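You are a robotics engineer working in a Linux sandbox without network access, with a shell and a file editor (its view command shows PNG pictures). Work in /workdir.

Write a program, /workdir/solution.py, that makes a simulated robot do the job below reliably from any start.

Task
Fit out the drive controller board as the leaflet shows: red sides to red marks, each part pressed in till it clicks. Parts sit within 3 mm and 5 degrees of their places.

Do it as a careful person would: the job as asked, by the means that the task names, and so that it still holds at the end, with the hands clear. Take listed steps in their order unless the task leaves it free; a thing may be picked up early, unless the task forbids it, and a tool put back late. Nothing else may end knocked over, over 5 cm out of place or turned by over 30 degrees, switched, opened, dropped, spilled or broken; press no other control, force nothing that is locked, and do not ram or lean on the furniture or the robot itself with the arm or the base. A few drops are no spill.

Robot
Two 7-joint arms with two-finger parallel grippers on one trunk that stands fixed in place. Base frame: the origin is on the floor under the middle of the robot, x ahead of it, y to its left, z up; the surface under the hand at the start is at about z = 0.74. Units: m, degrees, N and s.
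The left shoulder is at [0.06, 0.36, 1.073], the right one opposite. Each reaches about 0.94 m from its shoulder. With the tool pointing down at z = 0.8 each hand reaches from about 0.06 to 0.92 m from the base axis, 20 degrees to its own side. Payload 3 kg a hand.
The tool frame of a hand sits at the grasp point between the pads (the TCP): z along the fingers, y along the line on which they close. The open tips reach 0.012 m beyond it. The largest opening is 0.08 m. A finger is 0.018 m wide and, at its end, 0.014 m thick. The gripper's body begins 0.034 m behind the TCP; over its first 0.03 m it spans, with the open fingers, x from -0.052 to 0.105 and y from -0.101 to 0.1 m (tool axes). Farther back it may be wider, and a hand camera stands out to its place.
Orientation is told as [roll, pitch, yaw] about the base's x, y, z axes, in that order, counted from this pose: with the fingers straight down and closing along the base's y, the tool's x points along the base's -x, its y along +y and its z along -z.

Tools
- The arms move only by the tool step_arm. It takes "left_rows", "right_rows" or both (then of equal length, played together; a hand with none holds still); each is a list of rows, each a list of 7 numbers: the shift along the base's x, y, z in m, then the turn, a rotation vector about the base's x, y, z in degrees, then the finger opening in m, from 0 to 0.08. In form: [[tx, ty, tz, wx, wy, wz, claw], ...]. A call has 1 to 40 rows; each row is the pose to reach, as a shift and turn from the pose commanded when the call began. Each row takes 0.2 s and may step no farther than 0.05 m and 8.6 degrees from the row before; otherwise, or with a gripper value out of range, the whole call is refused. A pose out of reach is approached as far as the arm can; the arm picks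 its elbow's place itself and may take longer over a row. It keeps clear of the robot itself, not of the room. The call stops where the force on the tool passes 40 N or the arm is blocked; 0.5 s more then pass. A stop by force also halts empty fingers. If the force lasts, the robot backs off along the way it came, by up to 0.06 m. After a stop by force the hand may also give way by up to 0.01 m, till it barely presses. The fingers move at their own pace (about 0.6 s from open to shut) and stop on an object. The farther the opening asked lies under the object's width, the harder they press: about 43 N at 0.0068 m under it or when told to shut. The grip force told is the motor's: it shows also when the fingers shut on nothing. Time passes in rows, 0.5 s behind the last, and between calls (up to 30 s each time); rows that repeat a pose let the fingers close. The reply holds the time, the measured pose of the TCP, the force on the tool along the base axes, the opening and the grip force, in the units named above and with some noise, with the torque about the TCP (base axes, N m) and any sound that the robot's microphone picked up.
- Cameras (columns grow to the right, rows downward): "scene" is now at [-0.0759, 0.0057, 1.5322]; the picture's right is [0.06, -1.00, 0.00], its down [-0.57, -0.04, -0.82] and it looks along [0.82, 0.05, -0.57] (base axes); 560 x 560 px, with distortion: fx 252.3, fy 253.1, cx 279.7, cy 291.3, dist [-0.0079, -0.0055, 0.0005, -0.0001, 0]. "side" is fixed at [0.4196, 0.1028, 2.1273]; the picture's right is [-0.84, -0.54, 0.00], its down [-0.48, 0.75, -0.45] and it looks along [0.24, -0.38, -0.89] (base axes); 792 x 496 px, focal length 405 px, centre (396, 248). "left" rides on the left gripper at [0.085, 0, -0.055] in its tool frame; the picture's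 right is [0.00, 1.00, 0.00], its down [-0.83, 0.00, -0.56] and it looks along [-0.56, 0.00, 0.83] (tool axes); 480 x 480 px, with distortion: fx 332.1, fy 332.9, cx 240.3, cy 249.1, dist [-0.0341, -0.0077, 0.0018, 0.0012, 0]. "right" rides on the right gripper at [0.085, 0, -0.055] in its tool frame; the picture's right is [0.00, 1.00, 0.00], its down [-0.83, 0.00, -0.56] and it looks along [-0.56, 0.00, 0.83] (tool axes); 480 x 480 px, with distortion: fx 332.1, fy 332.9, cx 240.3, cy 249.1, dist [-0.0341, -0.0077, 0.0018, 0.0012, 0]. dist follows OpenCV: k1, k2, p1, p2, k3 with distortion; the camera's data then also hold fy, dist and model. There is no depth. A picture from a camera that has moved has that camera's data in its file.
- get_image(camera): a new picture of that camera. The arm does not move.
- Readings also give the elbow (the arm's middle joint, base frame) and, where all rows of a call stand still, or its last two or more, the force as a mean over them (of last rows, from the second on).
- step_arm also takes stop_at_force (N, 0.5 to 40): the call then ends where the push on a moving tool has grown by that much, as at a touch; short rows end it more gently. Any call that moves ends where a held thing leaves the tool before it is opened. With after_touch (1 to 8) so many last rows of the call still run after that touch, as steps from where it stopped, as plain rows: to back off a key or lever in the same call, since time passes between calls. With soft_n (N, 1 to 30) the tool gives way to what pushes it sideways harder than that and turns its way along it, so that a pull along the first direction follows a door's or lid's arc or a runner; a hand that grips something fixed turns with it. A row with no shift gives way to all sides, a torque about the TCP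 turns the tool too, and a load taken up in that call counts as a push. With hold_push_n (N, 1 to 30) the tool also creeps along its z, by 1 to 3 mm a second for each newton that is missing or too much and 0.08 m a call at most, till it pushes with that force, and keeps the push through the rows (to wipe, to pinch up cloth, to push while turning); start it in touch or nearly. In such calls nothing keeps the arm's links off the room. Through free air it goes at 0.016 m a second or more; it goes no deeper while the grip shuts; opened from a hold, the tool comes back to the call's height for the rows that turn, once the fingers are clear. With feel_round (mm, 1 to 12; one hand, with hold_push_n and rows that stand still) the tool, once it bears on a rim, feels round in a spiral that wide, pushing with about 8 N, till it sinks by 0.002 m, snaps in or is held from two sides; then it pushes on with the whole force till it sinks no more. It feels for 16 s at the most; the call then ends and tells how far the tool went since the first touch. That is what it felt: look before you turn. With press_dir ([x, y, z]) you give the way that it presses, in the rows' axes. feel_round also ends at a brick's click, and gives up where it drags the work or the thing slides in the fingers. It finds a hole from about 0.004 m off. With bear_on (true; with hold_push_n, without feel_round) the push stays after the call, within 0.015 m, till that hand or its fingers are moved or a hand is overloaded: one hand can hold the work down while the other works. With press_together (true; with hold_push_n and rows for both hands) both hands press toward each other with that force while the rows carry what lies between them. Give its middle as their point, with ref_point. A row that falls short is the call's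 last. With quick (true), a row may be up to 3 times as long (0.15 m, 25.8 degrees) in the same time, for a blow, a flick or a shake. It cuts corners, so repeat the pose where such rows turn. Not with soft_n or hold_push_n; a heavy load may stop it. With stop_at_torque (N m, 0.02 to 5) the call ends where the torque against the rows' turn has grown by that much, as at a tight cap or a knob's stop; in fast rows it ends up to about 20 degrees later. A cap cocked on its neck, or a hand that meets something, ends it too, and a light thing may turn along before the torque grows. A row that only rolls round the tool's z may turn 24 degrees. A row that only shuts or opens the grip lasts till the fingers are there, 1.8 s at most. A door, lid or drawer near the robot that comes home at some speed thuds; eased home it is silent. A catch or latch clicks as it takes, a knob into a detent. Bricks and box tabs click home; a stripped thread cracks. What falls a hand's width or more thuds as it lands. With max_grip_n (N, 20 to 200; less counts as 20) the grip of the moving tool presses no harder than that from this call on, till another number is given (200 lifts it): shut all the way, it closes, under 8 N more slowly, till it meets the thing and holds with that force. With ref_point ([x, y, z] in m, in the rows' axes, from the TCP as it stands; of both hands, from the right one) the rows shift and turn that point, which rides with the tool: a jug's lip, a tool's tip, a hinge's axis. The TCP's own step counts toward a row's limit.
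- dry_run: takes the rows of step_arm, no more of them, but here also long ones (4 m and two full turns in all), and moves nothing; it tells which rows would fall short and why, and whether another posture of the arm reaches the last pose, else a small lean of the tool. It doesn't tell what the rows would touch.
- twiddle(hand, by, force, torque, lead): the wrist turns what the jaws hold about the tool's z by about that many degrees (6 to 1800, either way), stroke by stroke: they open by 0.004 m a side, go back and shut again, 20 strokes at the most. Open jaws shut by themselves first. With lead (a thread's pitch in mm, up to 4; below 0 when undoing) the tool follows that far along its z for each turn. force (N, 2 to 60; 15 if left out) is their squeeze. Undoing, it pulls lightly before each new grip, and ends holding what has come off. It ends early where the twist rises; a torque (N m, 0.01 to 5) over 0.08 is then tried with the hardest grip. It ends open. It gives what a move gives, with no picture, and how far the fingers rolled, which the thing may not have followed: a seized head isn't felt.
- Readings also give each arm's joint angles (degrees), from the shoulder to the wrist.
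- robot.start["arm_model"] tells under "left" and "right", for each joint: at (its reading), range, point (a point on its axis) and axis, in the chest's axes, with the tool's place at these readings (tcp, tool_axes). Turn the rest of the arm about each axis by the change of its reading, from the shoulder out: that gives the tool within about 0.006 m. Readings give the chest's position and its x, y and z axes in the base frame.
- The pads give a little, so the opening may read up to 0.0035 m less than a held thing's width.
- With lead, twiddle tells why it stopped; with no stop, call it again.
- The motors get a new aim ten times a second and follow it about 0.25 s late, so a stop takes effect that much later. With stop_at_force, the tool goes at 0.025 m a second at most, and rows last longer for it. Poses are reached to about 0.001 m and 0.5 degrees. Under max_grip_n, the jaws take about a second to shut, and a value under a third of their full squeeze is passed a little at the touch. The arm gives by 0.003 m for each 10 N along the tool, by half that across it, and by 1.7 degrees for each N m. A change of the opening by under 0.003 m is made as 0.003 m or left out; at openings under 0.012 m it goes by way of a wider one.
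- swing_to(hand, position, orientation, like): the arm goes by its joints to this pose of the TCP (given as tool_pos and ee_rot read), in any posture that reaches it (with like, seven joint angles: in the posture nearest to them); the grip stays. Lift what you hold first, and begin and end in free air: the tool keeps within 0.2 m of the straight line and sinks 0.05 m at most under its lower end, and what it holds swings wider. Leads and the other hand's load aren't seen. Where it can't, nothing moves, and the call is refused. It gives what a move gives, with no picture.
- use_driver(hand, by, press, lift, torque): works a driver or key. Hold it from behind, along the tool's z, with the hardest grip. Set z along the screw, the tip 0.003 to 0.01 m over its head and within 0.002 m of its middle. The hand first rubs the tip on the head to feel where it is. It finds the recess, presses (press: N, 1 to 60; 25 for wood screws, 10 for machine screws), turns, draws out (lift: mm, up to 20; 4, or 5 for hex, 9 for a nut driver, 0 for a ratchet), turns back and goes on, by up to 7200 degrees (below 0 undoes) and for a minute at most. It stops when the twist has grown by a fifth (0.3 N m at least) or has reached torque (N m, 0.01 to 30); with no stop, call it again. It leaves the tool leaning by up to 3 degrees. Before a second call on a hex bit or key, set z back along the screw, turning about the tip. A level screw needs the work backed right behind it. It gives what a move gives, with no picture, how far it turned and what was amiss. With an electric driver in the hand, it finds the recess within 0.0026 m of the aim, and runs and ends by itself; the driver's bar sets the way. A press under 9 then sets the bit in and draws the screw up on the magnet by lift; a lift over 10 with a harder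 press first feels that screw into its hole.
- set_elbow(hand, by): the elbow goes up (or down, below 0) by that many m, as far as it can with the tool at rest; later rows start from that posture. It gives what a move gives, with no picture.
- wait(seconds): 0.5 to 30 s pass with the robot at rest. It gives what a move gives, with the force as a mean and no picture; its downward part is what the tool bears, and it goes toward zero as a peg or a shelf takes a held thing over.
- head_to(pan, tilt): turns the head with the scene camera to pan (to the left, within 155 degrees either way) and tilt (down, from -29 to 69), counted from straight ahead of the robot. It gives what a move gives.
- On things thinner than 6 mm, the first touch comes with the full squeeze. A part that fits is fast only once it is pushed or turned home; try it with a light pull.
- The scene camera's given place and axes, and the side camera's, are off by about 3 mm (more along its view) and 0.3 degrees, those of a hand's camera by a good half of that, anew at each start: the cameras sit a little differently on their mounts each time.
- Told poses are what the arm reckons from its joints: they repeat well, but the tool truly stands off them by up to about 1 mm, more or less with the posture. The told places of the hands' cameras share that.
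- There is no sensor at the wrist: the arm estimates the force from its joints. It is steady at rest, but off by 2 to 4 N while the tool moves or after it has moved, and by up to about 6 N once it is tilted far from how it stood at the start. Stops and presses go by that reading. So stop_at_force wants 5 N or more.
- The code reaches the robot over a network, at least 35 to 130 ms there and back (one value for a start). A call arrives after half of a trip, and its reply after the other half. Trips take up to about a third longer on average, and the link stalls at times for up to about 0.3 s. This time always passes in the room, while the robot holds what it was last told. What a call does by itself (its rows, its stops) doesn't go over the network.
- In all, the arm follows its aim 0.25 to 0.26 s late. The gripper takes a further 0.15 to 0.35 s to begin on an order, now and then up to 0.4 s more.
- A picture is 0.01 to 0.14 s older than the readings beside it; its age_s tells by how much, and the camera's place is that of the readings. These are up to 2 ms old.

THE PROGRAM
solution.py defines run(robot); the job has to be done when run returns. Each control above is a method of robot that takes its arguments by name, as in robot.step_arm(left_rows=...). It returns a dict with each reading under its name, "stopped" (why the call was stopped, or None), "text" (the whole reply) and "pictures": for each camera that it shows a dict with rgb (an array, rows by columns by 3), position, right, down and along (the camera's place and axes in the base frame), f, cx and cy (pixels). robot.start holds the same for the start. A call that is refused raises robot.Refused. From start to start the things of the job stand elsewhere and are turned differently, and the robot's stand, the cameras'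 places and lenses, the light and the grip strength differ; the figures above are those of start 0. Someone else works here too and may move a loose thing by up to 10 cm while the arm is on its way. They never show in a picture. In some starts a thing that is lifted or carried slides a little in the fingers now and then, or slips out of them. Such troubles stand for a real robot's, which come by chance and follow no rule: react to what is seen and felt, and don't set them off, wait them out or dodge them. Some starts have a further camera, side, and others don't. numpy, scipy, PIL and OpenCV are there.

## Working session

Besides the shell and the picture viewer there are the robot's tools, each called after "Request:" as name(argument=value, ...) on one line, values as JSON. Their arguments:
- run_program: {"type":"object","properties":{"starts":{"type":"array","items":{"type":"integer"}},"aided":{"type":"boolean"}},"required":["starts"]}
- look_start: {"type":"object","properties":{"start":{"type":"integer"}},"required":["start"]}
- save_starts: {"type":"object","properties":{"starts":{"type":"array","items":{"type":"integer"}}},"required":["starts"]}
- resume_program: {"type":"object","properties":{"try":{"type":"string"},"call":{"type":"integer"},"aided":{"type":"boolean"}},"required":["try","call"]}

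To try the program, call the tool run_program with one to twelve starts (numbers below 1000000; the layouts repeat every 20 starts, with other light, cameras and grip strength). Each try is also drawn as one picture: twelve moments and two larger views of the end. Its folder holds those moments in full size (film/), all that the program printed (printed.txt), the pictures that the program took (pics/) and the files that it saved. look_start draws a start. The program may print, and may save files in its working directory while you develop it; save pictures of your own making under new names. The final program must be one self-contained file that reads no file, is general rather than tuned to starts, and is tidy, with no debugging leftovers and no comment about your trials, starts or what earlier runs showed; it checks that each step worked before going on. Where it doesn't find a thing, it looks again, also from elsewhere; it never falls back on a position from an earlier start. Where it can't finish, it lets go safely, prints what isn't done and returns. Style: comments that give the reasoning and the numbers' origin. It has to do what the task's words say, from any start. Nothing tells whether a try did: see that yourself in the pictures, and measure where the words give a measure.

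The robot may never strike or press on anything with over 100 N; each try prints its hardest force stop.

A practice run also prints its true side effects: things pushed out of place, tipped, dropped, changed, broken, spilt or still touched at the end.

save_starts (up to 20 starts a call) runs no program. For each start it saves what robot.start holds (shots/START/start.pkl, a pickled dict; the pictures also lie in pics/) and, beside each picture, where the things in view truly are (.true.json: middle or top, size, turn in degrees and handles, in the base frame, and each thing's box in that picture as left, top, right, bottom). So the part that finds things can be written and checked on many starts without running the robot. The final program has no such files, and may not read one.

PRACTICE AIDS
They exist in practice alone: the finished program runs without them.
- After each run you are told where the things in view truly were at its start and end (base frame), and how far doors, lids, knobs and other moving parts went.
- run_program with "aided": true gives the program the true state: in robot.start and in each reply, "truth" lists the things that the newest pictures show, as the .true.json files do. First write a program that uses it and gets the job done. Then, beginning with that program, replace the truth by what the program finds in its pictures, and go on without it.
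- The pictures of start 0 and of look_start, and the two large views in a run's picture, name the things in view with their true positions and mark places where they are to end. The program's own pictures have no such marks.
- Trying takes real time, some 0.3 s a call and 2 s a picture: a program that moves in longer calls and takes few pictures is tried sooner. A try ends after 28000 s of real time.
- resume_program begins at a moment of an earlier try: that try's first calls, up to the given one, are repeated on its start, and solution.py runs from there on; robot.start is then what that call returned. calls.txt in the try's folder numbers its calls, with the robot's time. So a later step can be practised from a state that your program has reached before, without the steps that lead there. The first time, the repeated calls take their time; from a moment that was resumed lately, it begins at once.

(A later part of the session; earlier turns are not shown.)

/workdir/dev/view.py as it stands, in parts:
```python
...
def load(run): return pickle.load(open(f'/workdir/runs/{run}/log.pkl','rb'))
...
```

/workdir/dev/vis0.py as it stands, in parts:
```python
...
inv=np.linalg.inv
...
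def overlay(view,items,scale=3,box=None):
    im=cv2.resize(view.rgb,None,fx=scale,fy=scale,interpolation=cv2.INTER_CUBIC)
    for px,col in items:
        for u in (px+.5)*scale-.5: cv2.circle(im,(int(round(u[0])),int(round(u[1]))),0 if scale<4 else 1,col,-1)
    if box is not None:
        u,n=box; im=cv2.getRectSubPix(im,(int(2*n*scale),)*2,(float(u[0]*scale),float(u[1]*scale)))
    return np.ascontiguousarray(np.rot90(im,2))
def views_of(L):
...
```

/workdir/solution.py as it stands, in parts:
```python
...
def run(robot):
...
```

View /tmp/a.png

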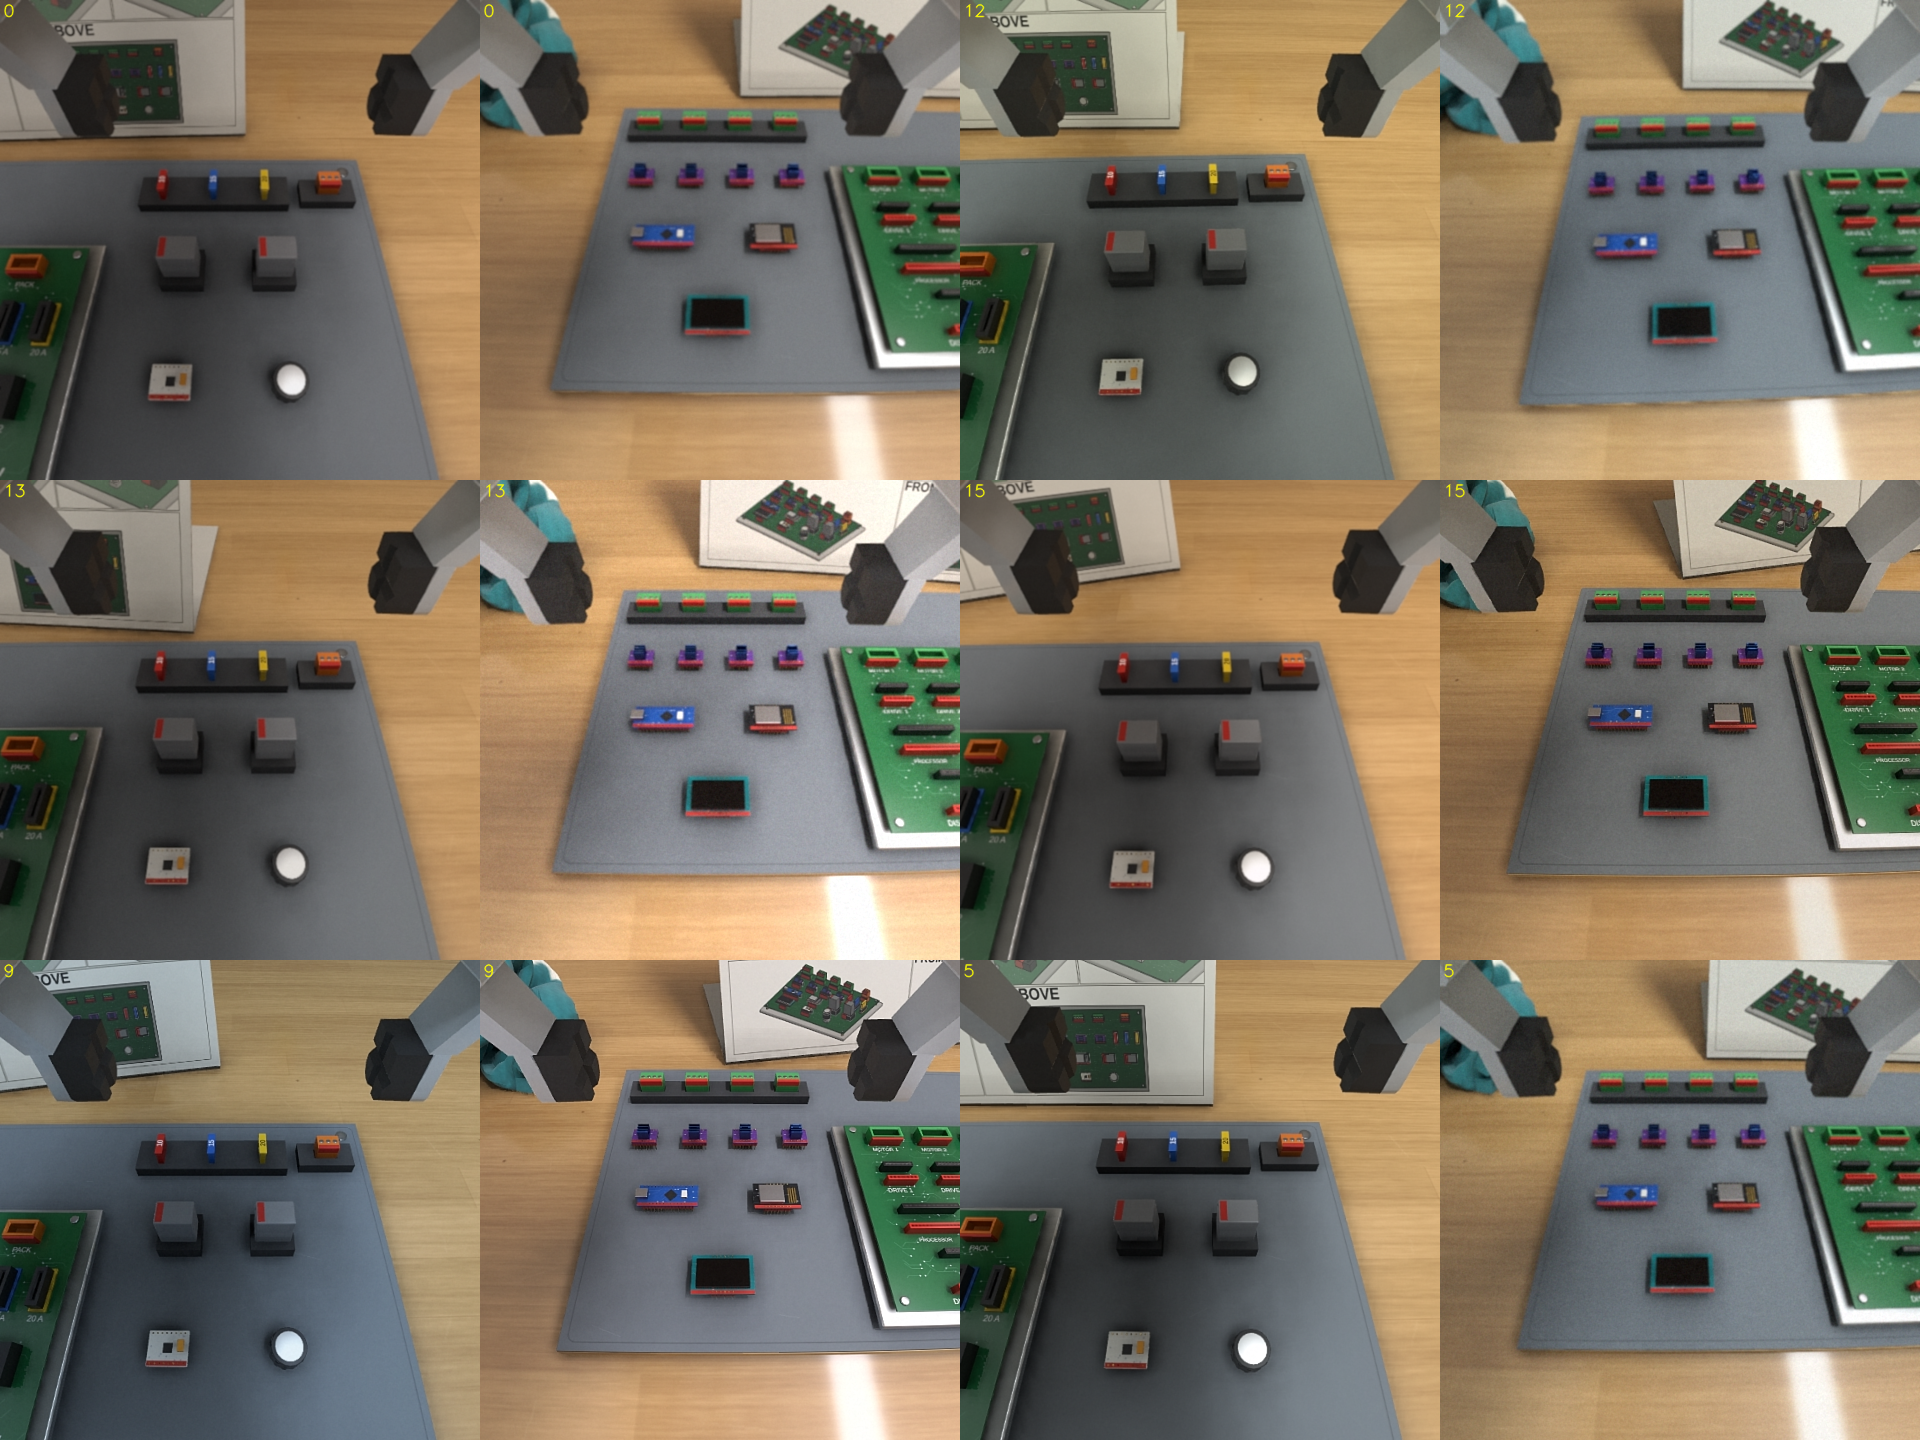

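```bash
mkdir -p /workdir/src; cd /workdir; cat > src/a_vision.py <<'E'
"""Fits out the drive controller board as its leaflet shows.

Board and parts are modelled as coloured boxes and cylinders. A model is found in a
hand camera's picture by correlation and then fitted to the picture's edges. Each
part is measured again in the fingers, in one picture with its socket, set onto the
socket lightly and only pressed once it is felt to go in.

Lengths are in mm, angles in degrees, forces in N. A pose is a 4 x 4 matrix.
"""
from dataclasses import dataclass

import cv2
import numpy as np
from numpy.linalg import inv, norm
from scipy.optimize import least_squares
from scipy.spatial.transform import Rotation


# ------------------------------------------------------------------ poses

def frame(turn=(0, 0, 0), shift=(0, 0, 0)):
    pose = np.eye(4)
    pose[:3, :3] = Rotation.from_rotvec(turn, degrees=True).as_matrix()
    pose[:3, 3] = shift
    return pose


def shifted(x=0., y=0., z=0.):
    return frame(shift=(x, y, z))


def turn_of(pose):
    return Rotation.from_matrix(pose[:3, :3]).as_rotvec(degrees=True)


def yaw_of(pose):
    return np.degrees(np.arctan2(pose[1, 0] - pose[0, 1], pose[0, 0] + pose[1, 1]))


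def apply(pose, points):
    return np.asarray(points) @ pose[:3, :3].T + pose[:3, 3]


def turned(pose, turn, about):
    """The pose turned about a point, both given in the base frame."""
    return frame(turn, about) @ frame(shift=-np.asarray(about, float)) @ pose


def wrap(angle, period=360):
    return (angle + period / 2) % period - period / 2


# ------------------------------------------------------------------ models

# Brightness and two colour differences. Brightness counts less, since shadow and glare change it.
OPPONENT = np.array([[.2, .2, .2], [.707, -.707, 0], [.408, .408, -.816]], np.float32)
# Colours of upward faces as the hand cameras show them; upright faces are darker by SIDE_LIGHT.
COLOURS = {name: np.float32(rgb) @ OPPONENT.T for name, rgb in dict(
    red=(200, 40, 35), black=(35, 35, 35), dark=(60, 60, 60), grey=(125, 125, 125),
    steel=(165, 165, 160), white=(205, 205, 200), gold=(190, 150, 50), mat=(95, 100, 105),
    board=(30, 90, 45), green=(60, 165, 70), orange=(220, 110, 30), yellow=(210, 180, 35),
    blue=(35, 75, 170), navy=(25, 45, 115), purple=(100, 45, 135), teal=(25, 135, 140)).items()}
SIDE_LIGHT = .6


def box(colour, x, y, width, depth, bottom, top, *traits):
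    """One solid of a model. Traits: 'round' (a cylinder), 'vague' (its edges aren't used)."""
    return colour, (x - width / 2, y - depth / 2, bottom), (x + width / 2, y + depth / 2, top), traits


class Shape:
    """A model made of solids, with sample points along their edges."""

    def __init__(self, solids):
        self.colour = np.array([COLOURS[solid[0]] for solid in solids])
        self.low, self.high = (np.array([solid[i] for solid in solids], float) for i in (1, 2))
        self.round = np.flatnonzero(['round' in solid[3] for solid in solids])
        self.sharp = np.flatnonzero(['vague' not in solid[3] for solid in solids])
        self.bounds = np.array([self.low.min(0), self.high.max(0)])
        self.middle = self.bounds.mean(0)
        self.corners = np.array(np.meshgrid(*self.bounds.T)).reshape(3, -1).T
        self.fixed_edges = [edge for i in self.sharp for edge in self._edges_of(i)]

    def _edges_of(self, i):
        """Runs of (points, tangents, solid), a point each mm. A decal has only its top edges."""
        low, size = self.low[i], self.high[i] - self.low[i]
        levels = (1,) if size[2] < .3 else (0, 1)
        if i in self.round:
            angle = np.linspace(0, 2 * np.pi, int(np.pi * size[0]), endpoint=False)
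            cos, sin = np.cos(angle), np.sin(angle)
            for z in levels:
                yield low + size * np.c_[.5 + cos / 2, .5 + sin / 2, z + 0 * cos], np.c_[-sin, cos, 0 * cos], i
            return
        for axis in np.flatnonzero(size > 1.5):
            count = max(1, int((size[axis] - 1) / (1 if size[axis] < 100 else 3)))
            first, second = (k for k in range(3) if k != axis)
            for a in (0, 1):
                for b in levels if second == 2 else (0, 1):
                    share = np.empty((count, 3))
                    share[:, axis] = .5 + ((np.arange(count) + .5) / count - .5) * (1 - 1 / size[axis])
                    share[:, first], share[:, second] = a, b
                    yield low + size * share, np.tile(np.eye(3)[axis], (count, 1)), i

    def edges(self, eye):
        """All edge points with their tangents and solids, the cylinders' flanks as seen from eye."""
        runs = list(self.fixed_edges)
        for i in np.intersect1d(self.round, self.sharp):
            middle, size = (self.low[i] + self.high[i]) / 2, self.high[i] - self.low[i]
            away = eye[:2] - middle[:2]
            z = np.arange(self.low[i, 2] + 1, self.high[i, 2] - .5)
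            for sign in (-1, 1) if len(z) and norm(away) > size[0] else ():
                angle = np.arctan2(away[1], away[0]) + sign * np.arccos(size[0] / 2 / norm(away))
                place = middle[:2] + size[0] / 2 * np.array([np.cos(angle), np.sin(angle)])
                runs.append((np.c_[np.tile(place, (len(z), 1)), z], np.tile([0, 0, 1.], (len(z), 1)), i))
        return (np.vstack([run[0] for run in runs]), np.vstack([run[1] for run in runs]),
                np.concatenate([np.full(len(run[0]), run[2]) for run in runs]))

    def cast(self, pose, eye, rays):
        """For rays from eye (base frame): distance to the first hit (or inf), its solid and colour."""
        eye, rays = apply(inv(pose), eye), (rays @ pose[:3, :3]).astype(np.float32)
        rays[np.abs(rays) < 1e-9] = 1e-9
        ends = [(side - eye).astype(np.float32).T[:, :, None] / rays.T[:, None] for side in (self.low, self.high)]
        enter, leave = np.minimum(*ends), np.maximum(*ends)
        for i in self.round:
            offset = eye[:2] - (self.low[i, :2] + self.high[i, :2]) / 2
            a, b = (rays[:, :2] ** 2).sum(1), rays[:, :2] @ offset
            root = b * b - a * (offset @ offset - (self.high[i, 0] - self.low[i, 0]) ** 2 / 4)
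            enter[:2, i] = np.where(root > 0, (-b - np.sqrt(np.abs(root))) / a, np.inf)
            leave[:2, i] = (-b + np.sqrt(np.abs(root))) / a
        distance = enter.max(0)
        distance[(distance > leave.min(0)) | (distance < 0)] = np.inf
        solid, each = distance.argmin(0), np.arange(len(rays))
        light = SIDE_LIGHT + (1 - SIDE_LIGHT) * np.abs(pose[2, enter[:, solid, each].argmax(0)])
        return distance[solid, each], solid, self.colour[solid] * light[:, None].astype(np.float32)


def fingers(gap):
    """Both fingers in the tool frame: tips of 18 x 14 mm and their shanks, with a margin."""
    return Shape([box('black', 0, side * (gap / 2 + out), width, thick, back, tip, 'vague')
                  for side in (-1, 1)
                  for out, width, thick, back, tip in ((7.4, 20, 15.6, -11, 12.8), (13, 24, 18, -60, -5))])


# ------------------------------------------------------------------ pictures

class View:
    """A hand camera's picture, with the poses of the camera and the tool that go with it."""

    def __init__(self, picture, tool, mount, gap):
        self.image = picture['rgb'].astype(np.float32) @ OPPONENT.T
        self.focal = np.array([picture['f'], picture.get('fy', picture['f'])])
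        self.centre = np.array([picture['cx'], picture['cy']])
        self.distortion = picture.get('dist', (0,) * 5)
        self.tool, self.camera, self.fingers = tool, tool @ mount, fingers(gap)
        self.eye = self.camera[:3, 3]

    def project(self, points):
        local = apply(inv(self.camera), points)
        x, y = (local[..., i] / np.maximum(local[..., 2], 1) for i in (0, 1))
        k1, k2, p1, p2, k3 = self.distortion
        r2 = np.minimum(x * x + y * y, 2)  # the lens model folds back far outside the picture
        radial = 1 + r2 * (k1 + r2 * (k2 + r2 * k3))
        return self.centre + self.focal * np.stack([x * radial + 2 * p1 * x * y + p2 * (r2 + 2 * x * x),
                                                    y * radial + 2 * p2 * x * y + p1 * (r2 + 2 * y * y)], -1)

    def inside(self, pixels, margin=6):
        return ((pixels > margin) & (pixels < np.array(self.image.shape[1::-1]) - 1 - margin)).all(-1)

    def rays(self, points):
        rays = points.reshape(-1, 3) - self.eye
        return rays / norm(rays, axis=1)[:, None]

    def shows(self, points):
        """Which points lie in the picture and not behind a finger."""
        free = np.isinf(self.fingers.cast(self.tool, self.eye, self.rays(points))[0])
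        return self.inside(self.project(points)) & free.reshape(points.shape[:-1])

    def sample(self, pixels):
        return cv2.remap(self.image, pixels.astype(np.float32), None, cv2.INTER_CUBIC,
                         borderMode=cv2.BORDER_REPLICATE)


def plane_grid(low, high, z, cell):
    x, y = np.meshgrid(*(np.arange(a, b, cell) for a, b in zip(low, high)), indexing='ij')
    return np.stack([x, y, np.full_like(x, z)], -1)


def paint(view, shape, pose, points, ground, others=()):
    """The colours that the camera should see toward these points, and where they are the shape's."""
    rays = view.rays(points)
    distance, _, colour = shape.cast(pose, view.eye, rays)
    own = np.isfinite(distance)
    colour[~own] = COLOURS[ground]
    for other, other_pose in others:
        nearer, _, other_colour = other.cast(other_pose, view.eye, rays)
        front = nearer < distance
        colour[front], distance[front], own[front] = other_colour[front], nearer[front], False
    return colour.reshape(points.shape), own.reshape(points.shape[:-1])


def match(view, shape, poses, radius, cell, ground='mat', pad=None):
    """Slides each of these poses up to radius over the level and returns (correlation, pose) of the best.

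    Picture and model are both projected onto the level plane through the shape's middle. The
    model's picture takes in a rim of background, which holds the pad that it may stand in.
    """
    rim = 3
    z = apply(poses[0], shape.middle)[2]
    corners = np.vstack([apply(pose, shape.corners) for pose in poses]) - view.eye
    outline = view.eye[:2] + corners[:, :2] * ((z - view.eye[2]) / np.minimum(corners[:, 2:], -10))
    steps = int(np.ceil(radius / cell))
    border = (steps + rim + 1) * cell
    whole = plane_grid(outline.min(0) - border, outline.max(0) + border, z, cell)
    inner = whole[steps:whole.shape[0] - steps, steps:whole.shape[1] - steps]
    seen = cv2.GaussianBlur(view.sample(view.project(whole)), (0, 0), .6)
    best = 0., poses[0]
    for pose in poses:
        colour, own = paint(view, shape, pose, inner, ground, [(pad, pose)] if pad else ())
        mask = cv2.dilate(own.astype(np.float32), np.ones((2 * rim + 1,) * 2, np.uint8))
        model = cv2.GaussianBlur(colour, (0, 0), .9)
        model = (model - (model * mask[..., None]).sum((0, 1)) / mask.sum()) * mask[..., None]
        sums = cv2.filter2D(np.dstack([seen, (seen ** 2).sum(2)]), -1, mask, anchor=(0, 0))
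        sums = sums[:2 * steps + 1, :2 * steps + 1]
        spread = sums[..., 3] - (sums[..., :3] ** 2).sum(2) / mask.sum()
        # A likeness with under half of the model's contrast is grain or shading, so it is marked down.
        energy = (model ** 2).sum()
        score = cv2.matchTemplate(seen, model, cv2.TM_CCORR) / np.sqrt(energy * np.maximum(spread, energy / 4))
        peak = np.unravel_index(score.argmax(), score.shape)
        if score[peak] > best[0]:
            best = float(score[peak]), shifted(*(np.array(peak) - steps) * cell) @ pose
    return best


def visible_edges(view, shape, pose, others, ground):
    """The edge points that the camera can see: (points, tangents, across, expected colour step)."""
    points, tangents, solids = shape.edges(apply(inv(pose), view.eye))
    world = apply(pose, points)
    across = np.cross(view.rays(world), tangents @ pose[:3, :3].T)
    keep = view.inside(view.project(world)) & (norm(across, axis=1) > .25)
    points, tangents, solids, world = points[keep], tangents[keep], solids[keep], world[keep]
    across = across[keep] / norm(across[keep], axis=1)[:, None]
    # A ray a quarter mm to either side of each point tells what meets at that edge.
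    rays = view.rays(np.stack([world + across / 4, world - across / 4]))
    distance, hit, colour = shape.cast(pose, view.eye, rays)
    own = np.isfinite(distance) & (hit == np.tile(solids, 2))
    colour[np.isinf(distance)] = COLOURS[ground]
    for other, other_pose in [*others, (view.fingers, view.tool)]:
        nearer, _, other_colour = other.cast(other_pose, view.eye, rays)
        front = nearer < distance
        colour[front], distance[front], own[front] = other_colour[front], nearer[front], False
    step = np.subtract(*colour.reshape(2, -1, 3))
    keep = (np.abs(distance.reshape(2, -1).min(0) - norm(world - view.eye, axis=1)) < 1.2) & \
        own.reshape(2, -1).any(0) & ~front.reshape(2, -1).any(0) & (norm(step, axis=1) > 8)
    return points[keep], tangents[keep], (across @ pose[:3, :3])[keep], step[keep]


def edge_offsets(view, pixels, normals, step, reach):
    """How far along its normal each edge really lies (pixels), and how clear it is (0 to 1)."""
    places = np.arange(-reach - 1.5, reach + 1.6, .5)
    line = pixels[:, None] + places[:, None] * normals[:, None]
    along = normals[:, None, ::-1] * (1, -1)
    contrast = norm(step, axis=1)[:, None]
    profile = (sum(view.sample(line + k * along) for k in (-1, 0, 1)) * (step / contrast)[:, None]).sum(2) / 3
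    slope = (profile[:, 3:-1] - profile[:, 1:-3]) / 2 + (profile[:, 4:] - profile[:, :-4]) / 4
    before, here, after, places = slope[:, :-2], slope[:, 1:-1], slope[:, 2:], places[3:-3]
    # Among slopes of the expected colour the nearer one wins; more than the expected contrast earns nothing.
    merit = np.where((here >= before) & (here > after),
                     np.minimum(here, .6 * contrast) * np.exp(-.75 * (places / reach) ** 2), 0)
    pick = np.arange(len(merit)), merit.argmax(1)
    before, here, after = before[pick], here[pick], after[pick]
    clear = np.where(merit[pick] > 0, np.clip((here - 2) / 12, 0, 1), 0)
    offset = places[pick[1]] + (before - after) / 4 / np.minimum(before - 2 * here + after, -1e-6)
    return np.where(clear > 0, offset, 0), clear


def fit(shape, views, prior, sigma, start=None, reach=4, others=(), ground='mat', in_hand=False):
    """Fits a pose to the edges in these views; returns it with the share of edges that bear it out.

    sigma tells how well the prior is known: three turns, three shifts, in the shape's axes. With
    in_hand, poses are in the tool's frame. An edge is found to about half a pixel, but some thirty
    points along it err alike, so each counts as if it were good to three pixels.
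    """
    pose, support = (prior if start is None else start), 0.
    stiffness = np.diag((3 / np.array(sigma, float)) ** 2)
    for k, span in enumerate(np.maximum(2, reach * np.array([1, .8, .6, .5, .4, 0, 0]))):
        worlds = [view.tool @ pose if in_hand else pose for view in views]
        if k % 3 == 0 and k < 6:
            edges = [visible_edges(view, shape, world, others, ground) for view, world in zip(views, worlds)]
        strayed = inv(prior) @ pose
        normal, right = stiffness.copy(), -stiffness @ np.r_[turn_of(strayed), strayed[:3, 3]]
        found = [[]]
        for view, world, (points, tangents, across, step) in zip(views, worlds, edges):
            if not len(points):
                continue
            pixels = view.project(apply(world, points))
            slopes = np.stack([view.project(apply(world, points + axis / 100)) - pixels for axis in np.eye(3)], 2) * 100
            normals = np.einsum('nij,nj->ni', slopes, tangents)[:, ::-1] * (1, -1)
            normals *= (np.sign(np.einsum('nij,nj,ni->n', slopes, across, normals)) / norm(normals, axis=1))[:, None]
            offset, clear = edge_offsets(view, pixels, normals, step, span)
            weight = clear / (1 + (offset / (.45 * span)) ** 2) ** 2
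            pull = np.einsum('nij,ni->nj', slopes, normals)
            jacobian = np.c_[np.radians(np.cross(points, pull)), pull]
            normal += jacobian.T @ (jacobian * weight[:, None])
            right += jacobian.T @ (weight * offset)
            found.append((clear > .1) & (np.abs(offset) < 1))
        change = np.linalg.solve(normal, right)
        pose = pose @ frame(change[:3], change[3:])
        support = np.concatenate(found).sum() / max(20, sum(map(len, found)))
    return pose, support
E
cat > src/b_kit.py <<'E'


# ------------------------------------------------------------------ the kit
# Sizes were measured in close pictures. A part's origin is the middle of its foot, the board's the
# middle of its top; x runs to the right and y away from someone who reads the board's print.

PITCH = 2.54       # of header pins
HEADER_TOP = 8.2
MAT = -17.         # the mat's level under the board's top


@dataclass(eq=False)
class Kind:
    name: str
    shape: Shape
    socket: list          # solids of its socket, about the socket's middle
    rim: float            # height of the socket's mouth over the board
    depth: float          # how far the foot goes into it
    width: float          # between the faces that are gripped, along x
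    tips: float           # height of the fingertips over the foot when gripped
    press_at: tuple       # (x, z) of the spot on top that takes a push
    grip_x: float = 0.    # middle between the gripped faces
    room: float = 99.     # how far it goes in before the fingertips meet the socket
    pad: Shape = None     # the foam that it is stored in
    raised: float = 0.    # height of its foot over the mat in that foam
    period: float = 360.  # turn after which it is the same again


def module(name, colour, width, depth, pins, rows, fittings, press_at, **grip):
    """A small circuit board on two rows of pins. The red row is the near one."""
    solids = [box(colour, 0, 0, width, depth, 8.4, 10.1), box('red', 0, 1.25 - depth / 2, width, 2.5, 10.1, 10.12)]
    socket = []
    for y, row_colour in ((-rows / 2, 'red'), (rows / 2, 'black')):
        solids.append(box(row_colour, 0, y, pins * PITCH, PITCH, 6, 8.4))
        socket.append(box(row_colour, 0, y, pins * PITCH + 1.9, 4.15, 0, HEADER_TOP))
    solids += [box('gold', (i - (pins - 1) / 2) * PITCH, -rows / 2, .7, .7, 0, 6) for i in range(pins)]
    # The thin edge has to lie well inside the pads, or they squeeze it out.
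    grip = {'width': width, 'tips': 4., **grip}
    return Kind(name, Shape(solids + fittings), socket, HEADER_TOP, 6., press_at=press_at, **grip)


def foam(height):
    return Shape([box('black', 0, 0, 29, 24, -2, height)])


def terminal(colour, ways):
    width = ways * 5.08 + .8
    solids = [box(colour, 0, 0, width, 12.4, 7.5, 19.7), box('red', 0, -4.55, width - .6, 3.55, 15.1, 19.8),
              box(colour, 0, -1, width - 1, 7, 0, 7.5)]
    solids += [box('steel', (i - (ways - 1) / 2) * 5.08, .6, 3.55, 3.55, 19.7, 19.9, 'round') for i in range(ways)]
    socket = [box(colour, 0, 0, width + 3.9, 10.8, 0, 8.5), box('red', 0, -6.3, width + 3.9, 1.85, 0, 7.8),
              box('black', 0, 0, width + 1.3, 8, 8.5, 8.52, 'vague')]
    return Kind(f'{colour} terminal block', Shape(solids), socket, 8.5, 7.5, width, 11., (0, 19.7),
                pad=foam(7.), raised=1.)


def fuse(colour):
    solids = [box(colour, 0, 0, 5.3, 18.8, 7.5, 19.4), box('grey', 0, 0, .8, 14, 0, 7.5, 'vague')]
    socket = [box('dark', 0, 0, 7, 21.9, 1.25, 8.7), box(colour, 0, 0, 10.2, 25.25, 0, 1.25),
              box('black', 0, 0, 3.3, 16.8, 8.7, 8.72)]
    return Kind(f'{colour} fuse', Shape(solids), socket, 8.7, 7., 5.3, 10., (0, 19.4),
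                pad=foam(7.4), raised=2., period=180.)


DRIVER = module('driver', 'purple', 20.35, 15.2, 8, 12.6, [box('navy', 0, 0, 9, 9, 10.1, 18.85)], (0, 18.85),
                width_=None) if False else module('driver', 'purple', 20.35, 15.2, 8, 12.6, [box('navy', 0, 0, 9, 9, 10.1, 18.85)], (0, 18.85))
DRIVER.width, DRIVER.tips = 9., 11.
PROCESSOR = module('processor', 'blue', 44, 17.9, 15, 15.2,
                   [box('dark', -19.25, 0, 8.8, 7.4, 10.1, 13.58, 'vague'), box('steel', -19.25, 0, 8.8, 7.4, 13.58, 13.6),
                    box('white', 12, 0, 4, 5.9, 10.1, 12.4), box('black', 1.5, 0, 8.5, 8.5, 10.1, 11, 'round', 'vague')], (-2, 11))
RADIO = module('radio', 'black', 33.9, 21.8, 8, 19.2,
               [box('dark', -4.1, 0, 17.9, 14.8, 10.1, 13.08, 'vague'), box('steel', -4.1, 0, 17.9, 14.8, 13.08, 13.1)], (0, 13.1))
DISPLAY = module('display', 'teal', 40.1, 25.8, 6, 23.25, [box('black', 0, 0, 33.9, 18.9, 10.1, 12.9)], (0, 12.9))
GYRO = module('gyro', 'white', 22.05, 17.9, 8, 15.2,
              [box('black', 0, 0, 5, 5, 10.1, 11.1), box('orange', 7, .9, 3.3, 5.9, 10.1, 12.5)], (0, 12.5), room=3.5)
GREEN_TERMINAL, ORANGE_TERMINAL = terminal('green', 4), terminal('orange', 3)
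RELAY = Kind('relay', Shape([box('grey', 0, 0, 22.5, 15.2, 9, 33.8), box('red', -8.45, 0, 4.1, 12.8, 33.8, 33.82),
                             box('gold', -7, 0, .8, 12, 0, 9, 'vague'), box('gold', 7, 0, .8, 7, 0, 9, 'vague')]),
             [box('red', -7.05, 0, 14.1, 20.15, 0, 10.85), box('dark', 7.05, 0, 14.1, 20.15, 0, 10.85),
              box('black', -7, 0, 2.6, 13.2, 10.85, 10.87), box('black', 7, 0, 2.6, 8.8, 10.85, 10.87)],
             10.85, 8.6, 22.5, 18., (0, 33.8), pad=foam(8.9), raised=2.)
KNOB = Kind('knob', Shape([box('black', 0, 0, 19, 19, 0, 16, 'round'), box('steel', 0, 0, 15, 15, 16, 16.25, 'round')]),
            [box('grey', 0, 0, 12.6, 12.6, 0, 5.48, 'vague'), box('steel', 0, 0, 12.6, 12.6, 5.48, 5.5),
             box('grey', 0, 0, 5.5, 5.5, 5.5, 20.5, 'round', 'vague')],
            20.5, 11.8, 19., 4., (0, 16.25), period=1.)

# The leaflet's steps in their order: (kind, label, x, y on the board).
STEPS = [(ORANGE_TERMINAL, 'PACK', 84, 60.1),
         *[(GREEN_TERMINAL, f'MOTOR {i + 1}', 40 * i - 90, 60.1) for i in range(4)],
         *[(DRIVER, f'DRIVE {i + 1}', 40 * i - 90, 22) for i in range(4)],
         (fuse('red'), '10 A', 62, 24), (fuse('blue'), '15 A', 84, 24), (fuse('yellow'), '20 A', 106, 24),
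         (RADIO, 'RADIO', -14, -16), (PROCESSOR, 'PROCESSOR', -78, -16),
         (DISPLAY, 'DISPLAY', -72, -53), (GYRO, 'GYRO', -10, -53),
         (RELAY, 'RELAY 1', 44, -16), (RELAY, 'RELAY 2', 90, -16),
         (KNOB, 'SPEED', 50, -53)]

BOARD = Shape([box('board', 0, 0, 235.6, 151.6, -1.6, 0)] +
              [(colour, np.add(low, (x, y, 0)), np.add(high, (x, y, 0)), traits)
               for kind, _, x, y in STEPS for colour, low, high, traits in kind.socket])
E
cat > dev/off.py <<'E'
import sys,pickle,time; sys.path.insert(0,'/workdir/dev')
import numpy as np
np.set_printoptions(suppress=True,linewidth=200,precision=2)
exec(open('/workdir/src/a_vision.py').read()+open('/workdir/src/b_kit.py').read())
from view import load,sheet
import vis0
NOM=np.eye(4); NOM[:3,:3]=vis0.CAM_AXES; NOM[:3,3]=vis0.MOUNT
def views(run,mounts=None):
    L=load(run); V=vis0.views_of(L); out=[]
    for p,v in zip(L,V):
        w=View(p,v.tool,mounts[p['hand']] if mounts else NOM,v.gap); w.rgb=p['rgb']; w.tag=p.get('tag'); w.hand=p['hand']; w.truth=p.get('truth'); out.append(w)
    return out
def vec(T): return np.r_[turn_of(T),T[:3,3]]
def over(view,shape,pose,others=(),ground='mat',scale=3,n=66,centre=None):
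    P=visible_edges(view,shape,pose,others,ground)[0]; px=view.project(apply(pose,P))
    c=view.project(apply(pose,shape.middle)) if centre is None else centre
    return vis0.overlay(view,[(px,(255,255,0))],scale,(c,n) if n else None)
KINDS=list({k:0 for k,*_ in STEPS})
E
cat > /tmp/t.py <<'E'
exec(open('/workdir/dev/off.py').read())
M={}
for s in (0,12,13,15,9,5):
    V=views('006_start%d'%s); t=time.time()
    sc,B=match(V[0],BOARD,[frame((0,0,a),(690,-40,765)) for a in range(0,360,8)],200,3.5); t1=time.time()
    print(s,round(sc,2),vec(B),round(t1-t,1),end=' ')
    sc,B=match(V[0],BOARD,[B@frame((0,0,a)) for a in range(-6,7,2)],12,2)
    B,su=fit(BOARD,[V[0]],B,(1,1,5,10,10,10),reach=6); print(round(sc,2),vec(B),round(su,2),round(time.time()-t1,1))
    M[s]={}
    for h in ('right','left'):
        C=[v for v in V if v.hand==h and v.tag=='cal']; P=[]; t=time.time()
        for v in C:
            sc,b=match(v,BOARD,[B],12,1.5)
            b,su=fit(BOARD,[v],b,(1,1,5,10,10,10),reach=8); P.append(b); print('  ',h,round(sc,2),vec(b),round(su,2))
        pts=np.array([[x,y,0] for x in (-60,60) for y in (-50,50)],float)
        def res(x):
            X=frame(x[:3],x[3:6]); b=B@frame(x[6:9],x[9:])
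            return np.r_[np.concatenate([(apply(v.camera@X@inv(v.camera)@p,pts)-apply(b,pts)).ravel() for v,p in zip(C,P)])/.4,x[:6]/[.3,.3,.3,2,2,3],(b[2,3]-768)/.1]
        r=least_squares(res,np.zeros(12)); print('  mount',r.x[:6],vec(B@frame(r.x[6:9],r.x[9:])),np.std(r.fun[:-7]*.4).round(2),round(time.time()-t,1))
        M[s][h]=NOM@frame(r.x[:3],r.x[3:6])
pickle.dump(M,open('/workdir/dev/mounts006.pkl','wb'))
E
python /tmp/t.py
```

```text
0 0.84 [  0.    0.  -88.  697.  -57.5 765. ] 2.3 0.86 [  0.34  -0.24 -89.91 694.33 -57.09 768.11] 0.82 0.7
   right 0.74 [  0.1   -0.29 -89.89 693.88 -57.   768.21] 0.88
   right 0.7 [ -0.09  -0.13 -89.89 691.13 -56.76 768.03] 0.87
   right 0.71 [  0.29  -0.11 -89.9  694.44 -54.35 768.06] 0.85
   right 0.74 [  0.03  -0.3  -89.9  693.66 -56.94 768.12] 0.9
  mount [ 0.12  0.13  0.03  1.23 -0.65 -0.57] [  0.09  -0.1  -89.85 692.57 -55.27 768.  ] 0.06 1.1
   left 0.77 [  0.05  -0.06 -90.16 691.43 -54.02 769.03] 0.89
   left 0.66 [  0.18  -0.01 -90.12 693.71 -54.55 769.18] 0.86
   left 0.72 [ -0.1   -0.09 -90.17 690.54 -55.65 769.06] 0.84
   left 0.77 [  0.05  -0.03 -90.14 691.81 -53.67 768.92] 0.87
  mount [-0.07 -0.08  0.01 -1.31 -0.37  1.17] [  0.05  -0.11 -90.2  692.2  -55.4  768.  ] 0.12 1.1
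12 0.83 [  0.    0.  -88.  697.  -50.5 765. ] 2.1 0.86 [  0.35  -0.26 -88.5  694.52 -48.63 769.94] 0.89 0.7
   right 0.75 [  0.16  -0.2  -88.56 694.51 -48.01 770.27] 0.93
   right 0.72 [  0.29  -0.22 -88.55 697.46 -49.08 770.36] 0.89
   right 0.72 [  0.06  -0.28 -88.56 692.75 -51.25 770.1 ] 0.88
   right 0.75 [  0.14  -0.18 -88.55 694.38 -47.86 770.4 ] 0.94
  mount [-0.07 -0.1   0.03 -2.14 -0.67  2.44] [  0.16  -0.28 -88.63 695.37 -50.5  768.  ] 0.12 1.1
   left 0.7 [ -0.03  -0.26 -88.42 695.14 -51.83 765.25] 0.86
   left 0.58 [  0.04   0.03 -88.43 692.78 -51.29 765.25] 0.85
   left 0.66 [  0.04  -0.25 -88.43 696.24 -49.43 764.98] 0.85
   left 0.7 [ -0.05  -0.27 -88.42 695.16 -51.77 765.13] 0.87
  mount [-0.06  0.13  0.02  1.31  0.65 -2.88] [  0.08  -0.16 -88.38 694.29 -50.04 768.  ] 0.08 1.1
13 0.81 [  0.   0. -88. 697. -54. 765.] 2.1 0.86 [  0.34  -0.09 -89.73 692.12 -55.34 768.54] 0.87 0.7
   right 0.73 [  0.04   0.03 -89.75 691.79 -55.78 768.93] 0.9
   right 0.69 [  0.08  -0.01 -89.73 690.57 -55.06 768.8 ] 0.86
   right 0.71 [  0.     0.07 -89.76 692.99 -54.64 768.86] 0.86
   right 0.73 [  0.06   0.01 -89.73 691.88 -55.9  768.95] 0.91
  mount [ 0.01  0.01 -0.05  1.18 -0.6   0.64] [  0.03   0.02 -89.69 691.71 -54.63 768.  ] 0.06 1.1
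   left 0.73 [  0.11   0.12 -90.06 690.44 -54.02 766.41] 0.94
   left 0.63 [  0.25  -0.06 -90.08 692.51 -53.29 766.38] 0.9
   left 0.71 [ -0.09   0.1  -90.07 691.2  -56.09 766.38] 0.89
   left 0.73 [  0.09   0.1  -90.09 690.73 -54.17 766.31] 0.94
  mount [-0.07 -0.1  -0.06 -0.31  1.86 -0.55] [  0.07  -0.02 -90.09 692.06 -54.79 768.  ] 0.08 1.1
15 0.82 [  0.    0.  -88.  697.  -57.5 765. ] 2.2 0.84 [  0.45  -0.44 -90.   692.31 -58.53 770.22] 0.87 0.6
   right 0.71 [ -0.    -0.31 -90.02 691.42 -57.9  770.2 ] 0.91
   right 0.69 [  0.05  -0.11 -90.01 689.52 -54.92 770.  ] 0.87
   right 0.69 [  0.17  -0.26 -90.06 694.68 -56.38 769.97] 0.86
   right 0.71 [  0.02  -0.31 -89.99 691.35 -58.07 769.92] 0.91
  mount [ 0.    0.15 -0.    2.16 -0.5   2.1 ] [  0.12  -0.19 -89.94 692.19 -55.26 768.  ] 0.09 1.0
   left 0.76 [  0.23  -0.16 -90.17 691.2  -53.42 771.55] 0.95
   left 0.64 [  0.27  -0.11 -90.15 693.35 -53.71 771.15] 0.92
   left 0.71 [  0.18  -0.   -90.19 690.09 -56.12 771.34] 0.89
   left 0.76 [  0.18  -0.06 -90.13 690.77 -53.55 771.48] 0.94
  mount [ 0.01 -0.06  0.03 -1.46 -0.9   3.43] [  0.19  -0.09 -90.22 692.02 -55.17 768.  ] 0.15 1.0
9 0.82 [  0.    0.  -88.  693.5 -57.5 765. ] 2.1 0.87 [  0.16  -0.36 -89.9  691.59 -56.42 767.29] 0.9 0.7
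   right 0.72 [  0.01  -0.29 -89.95 691.37 -55.84 767.37] 0.94
   right 0.66 [ -0.1   -0.09 -89.94 690.8  -54.85 767.09] 0.91
   right 0.66 [  0.18  -0.17 -89.93 692.51 -55.7  767.36] 0.88
   right 0.72 [ -0.05  -0.26 -89.92 691.3  -55.96 767.35] 0.94
  mount [ 0.04  0.1   0.05  0.46  0.89 -0.34] [  0.04  -0.13 -89.92 691.74 -55.09 768.  ] 0.08 1.1
   left 0.74 [ -0.07  -0.12 -89.87 691.31 -57.04 767.27] 0.96
   left 0.63 [  0.08   0.03 -89.88 690.33 -54.97 767.33] 0.92
   left 0.71 [  0.09  -0.17 -89.87 693.62 -56.42 767.27] 0.91
   left 0.75 [ -0.08  -0.15 -89.86 691.26 -56.97 767.29] 0.97
  mount [-0.06  0.11  0.02  1.25  0.82 -0.18] [  0.08  -0.08 -89.82 692.08 -55.38 768.  ] 0.04 1.0
5 0.79 [  0.    0.  -88.  697.  -57.5 765. ] 2.1 0.83 [  0.18  -0.16 -90.13 690.36 -58.27 771.21] 0.89 0.7
   right 0.69 [ -0.05  -0.1  -90.15 690.26 -57.38 771.08] 0.94
   right 0.65 [  0.01   0.07 -90.12 689.5  -53.53 771.09] 0.91
   right 0.63 [  0.1   -0.11 -90.17 693.99 -57.13 771.07] 0.89
   right 0.69 [ -0.12  -0.1  -90.12 690.31 -57.32 770.77] 0.94
  mount [-0.03  0.14  0.01  1.85 -0.28  3.48] [  0.05  -0.02 -90.07 692.07 -54.98 768.  ] 0.09 1.1
   left 0.68 [ -0.18   0.09 -90.05 693.52 -56.76 766.76] 0.9
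   left 0.57 [  0.23   0.36 -90.06 690.52 -56.44 766.72] 0.86
   left 0.66 [ -0.23  -0.25 -90.1  694.09 -53.79 766.85] 0.88
   left 0.67 [ -0.27   0.16 -90.06 693.32 -56.63 766.38] 0.9
  mount [-0.26  0.1  -0.    1.49 -1.28 -1.91] [  0.05   0.01 -90.01 692.08 -54.83 768.  ] 0.13 1.1
```

```bash
cd /workdir; cat > /tmp/t.py <<'E'
exec(open('/workdir/dev/off.py').read())
M=pickle.load(open('/workdir/dev/mounts006.pkl','rb'))
NOMS={'green terminal block':[(826,y) for y in (229.5,187.5,145.5,103.5)],'driver':[(762,y) for y in (229.5,187.5,145.5,103.5)],'processor':[(702,205)],'radio':[(702,124.5)],'display':[(642,164.7)],'gyro':[(687,-235)],'knob':[(687,-300)],'relay':[(757,-235),(757,-295)],'red fuse':[(823.5,-215)],'blue fuse':[(823.5,-253)],'yellow fuse':[(823.5,-291)],'orange terminal block':[(826,-340)]}
for s in (0,15,5):
    V=views('006_start%d'%s,M[s]); B=frame((0,0,-90),(692,-55,768))
    for v in [v for v in V if v.tag=='survey'][1:3]:
        t=time.time(); G=plane_grid(v.eye[:2]+(0,-200),v.eye[:2]+(330,201),760,50).reshape(-1,3)
        G=G[v.shows(G)]; G=G[(np.abs(apply(inv(B),G)[:,:2])>(110,70)).any(1)]
        F=[]
        for g in G:
            patch=cv2.GaussianBlur(v.sample(v.project(plane_grid(g[:2]-25,g[:2]+25,760,1.5))),(0,0),1)
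            if norm(patch-np.median(patch,(0,1)),axis=2).max()<25: continue
            F.append(g)
        print(s,v.hand,len(G),len(F))
        for k in KINDS:
            R=[match(v,k.shape,[frame((0,0,a-90),(*g[:2],751+k.raised)) for a in np.arange(0,k.period,20)],27,1.25,pad=k.pad) for g in F]
            R.sort(key=lambda r:-r[0]); good=[];bad=[]
            for sc,p in R:
                (good if min(norm(p[:2,3]-q) for q in NOMS[k.name])<6 and (k.period<2 or abs(wrap(yaw_of(p)+90,k.period))<25) else bad).append((round(sc,2),*p[:2,3].round().astype(int).tolist(),round(yaw_of(p))))
            print('  ',k.name[:10],[g[0] for g in good],bad[:2])
        print(round(time.time()-t,1))
E
python /tmp/t.py
```

```text
0 right 42 34
   orange ter [0.95, 0.83] [(0.63, 827, -213, -150), (0.61, 828, -212, 10)]
   green term [] [(0.63, 826, -210, -10), (0.59, 765, -293, 170)]
   driver [] [(0.54, 673, -235, 90), (0.53, 837, -205, -10)]
   red fuse [0.91, 0.78] [(0.77, 828, -342, -10), (0.77, 767, -288, -90)]
   blue fuse [0.87, 0.74] [(0.53, 886, -273, -90), (0.51, 836, -358, -70)]
   yellow fus [0.98, 0.83] [(0.69, 830, -342, 10), (0.68, 832, -342, -10)]
   radio [] [(0.58, 833, -221, -170), (0.56, 688, -297, 70)]
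   processor [] [(0.55, 631, -361, -10), (0.53, 835, -366, 10)]
   display [] [(0.48, 822, -201, 10), (0.44, 817, -346, 130)]
   gyro [0.88] [(0.58, 775, -296, -170), (0.58, 841, -345, -110)]
   relay [0.92, 0.91, 0.61] [(0.66, 813, -211, 90), (0.64, 820, -337, -10)]
   knob [0.86, 0.82, 0.4] [(0.52, 837, -267, -90), (0.49, 835, -315, -90)]
32.7
0 left 43 36
   orange ter [] [(0.6, 824, 230, -110), (0.59, 824, 103, -90)]
   green term [0.92, 0.92, 0.91] [(0.65, 754, 35, -90), (0.61, 753, 37, -90)]
   driver [0.88, 0.85, 0.85] [(0.71, 700, 210, -90), (0.58, 700, 192, -90)]
   red fuse [] [(0.66, 821, 230, -10), (0.65, 748, 33, -10)]
   blue fuse [] [(0.57, 699, 213, -10), (0.56, 699, 190, -10)]
   yellow fus [] [(0.49, 823, 102, 10), (0.49, 821, 144, 10)]
   radio [0.78] [(0.5, 768, 27, -90), (0.5, 768, -16, -90)]
   processor [0.91] [(0.54, 600, 183, -90), (0.54, 600, 187, -90)]
   display [0.9, 0.9] [(0.47, 704, 125, -90), (0.47, 681, 204, 90)]
   gyro [] [(0.6, 700, 120, -90), (0.57, 841, 99, -90)]
   relay [] [(0.53, 808, 227, 10), (0.52, 808, 105, -10)]
   knob [] [(0.59, 613, 65, -90), (0.48, 769, -57, -90)]
33.0
15 right 42 30
   orange ter [0.94, 0.65] [(0.71, 831, -342, -50), (0.64, 828, -213, 30)]
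   green term [] [(0.64, 827, -210, -10), (0.62, 766, -295, -170)]
   driver [] [(0.56, 774, -212, 10), (0.55, 673, -235, 90)]
   red fuse [0.9] [(0.78, 767, -288, -90), (0.74, 831, -342, -10)]
   blue fuse [0.87] [(0.64, 831, -252, -90), (0.51, 836, -358, -90)]
   yellow fus [0.96] [(0.72, 831, -292, -90), (0.69, 831, -342, -10)]
   radio [] [(0.57, 834, -221, -170), (0.56, 834, -221, -170)]
   processor [] [(0.54, 637, -361, -10), (0.53, 834, -366, 10)]
   display [] [(0.46, 823, -201, 10), (0.44, 818, -343, 110)]
   gyro [0.87, 0.59] [(0.59, 774, -296, -170), (0.58, 841, -345, -110)]
   relay [0.93, 0.92, 0.78] [(0.67, 813, -211, 90), (0.64, 818, -337, -10)]
   knob [0.86, 0.74, 0.67] [(0.53, 834, -315, -90), (0.52, 837, -268, -90)]
26.2
15 left 42 36
   orange ter [] [(0.57, 825, 231, -110), (0.56, 825, 102, -90)]
   green term [0.93, 0.92, 0.92] [(0.65, 826, 236, -70), (0.56, 694, 131, -90)]
   driver [0.87, 0.85, 0.84] [(0.67, 701, 212, -90), (0.58, 825, 362, -90)]
   red fuse [] [(0.63, 822, 230, 10), (0.63, 822, 144, 10)]
   blue fuse [] [(0.6, 700, 214, -10), (0.58, 700, 191, 10)]
   yellow fus [] [(0.47, 822, 102, 10), (0.47, 822, 144, 10)]
   radio [0.78] [(0.49, 769, -15, -90), (0.48, 766, 196, -90)]
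   processor [0.92] [(0.53, 601, 184, -90), (0.53, 601, 186, -90)]
   display [0.95, 0.92] [(0.46, 662, 256, -170), (0.46, 705, 126, -90)]
   gyro [] [(0.57, 842, 99, -90), (0.56, 842, 144, -90)]
   relay [] [(0.53, 809, 226, 10), (0.52, 807, 106, -10)]
   knob [] [(0.58, 614, 66, -90), (0.49, 769, -56, -90)]
33.3
5 right 42 35
   orange ter [0.93, 0.56] [(0.62, 826, -213, 30), (0.54, 829, -346, -70)]
   green term [] [(0.63, 826, -210, -10), (0.6, 764, -293, 170)]
   driver [] [(0.52, 835, -205, -10), (0.52, 835, -205, -10)]
   red fuse [0.9] [(0.78, 766, -288, -90), (0.74, 829, -342, -10)]
   blue fuse [0.89, 0.49] [(0.62, 831, -251, -70), (0.54, 834, -358, -70)]
   yellow fus [0.97] [(0.7, 830, -342, -10), (0.67, 825, -215, -90)]
   radio [] [(0.57, 766, -300, -170), (0.57, 833, -222, -170)]
   processor [] [(0.55, 633, -360, -10), (0.53, 853, -348, 90)]
   display [] [(0.45, 820, -202, 10), (0.44, 816, -343, 90)]
   gyro [0.89, 0.85] [(0.58, 839, -345, -110), (0.58, 774, -296, -170)]
   relay [0.94, 0.91, 0.57] [(0.71, 813, -211, 90), (0.64, 818, -337, -10)]
   knob [0.85, 0.84, 0.82, 0.82] [(0.56, 835, -268, -90), (0.54, 833, -315, -90)]
31.1
5 left 43 36
   orange ter [] [(0.59, 824, 231, -110), (0.58, 824, 190, -110)]
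   green term [0.93, 0.92, 0.92] [(0.65, 754, 36, -90), (0.62, 754, -5, -90)]
   driver [0.84, 0.83, 0.82] [(0.71, 700, 212, -90), (0.62, 700, 192, -90)]
   red fuse [] [(0.66, 821, 145, 10), (0.66, 821, 231, -10)]
   blue fuse [] [(0.6, 700, 214, -10), (0.59, 700, 191, 10)]
   yellow fus [] [(0.49, 821, 189, 10), (0.48, 821, 104, 10)]
   radio [0.78] [(0.51, 769, 27, -90), (0.51, 767, -14, -90)]
   processor [0.92] [(0.55, 600, 192, -90), (0.55, 600, 194, -90)]
   display [0.92, 0.85] [(0.48, 705, 127, -90), (0.47, 682, 205, 90)]
   gyro [] [(0.57, 841, 100, -90), (0.57, 701, 121, -90)]
   relay [] [(0.54, 807, 227, 10), (0.53, 807, 106, -10)]
   knob [] [(0.6, 614, 66, -90), (0.5, 770, -56, -90)]
33.7
```

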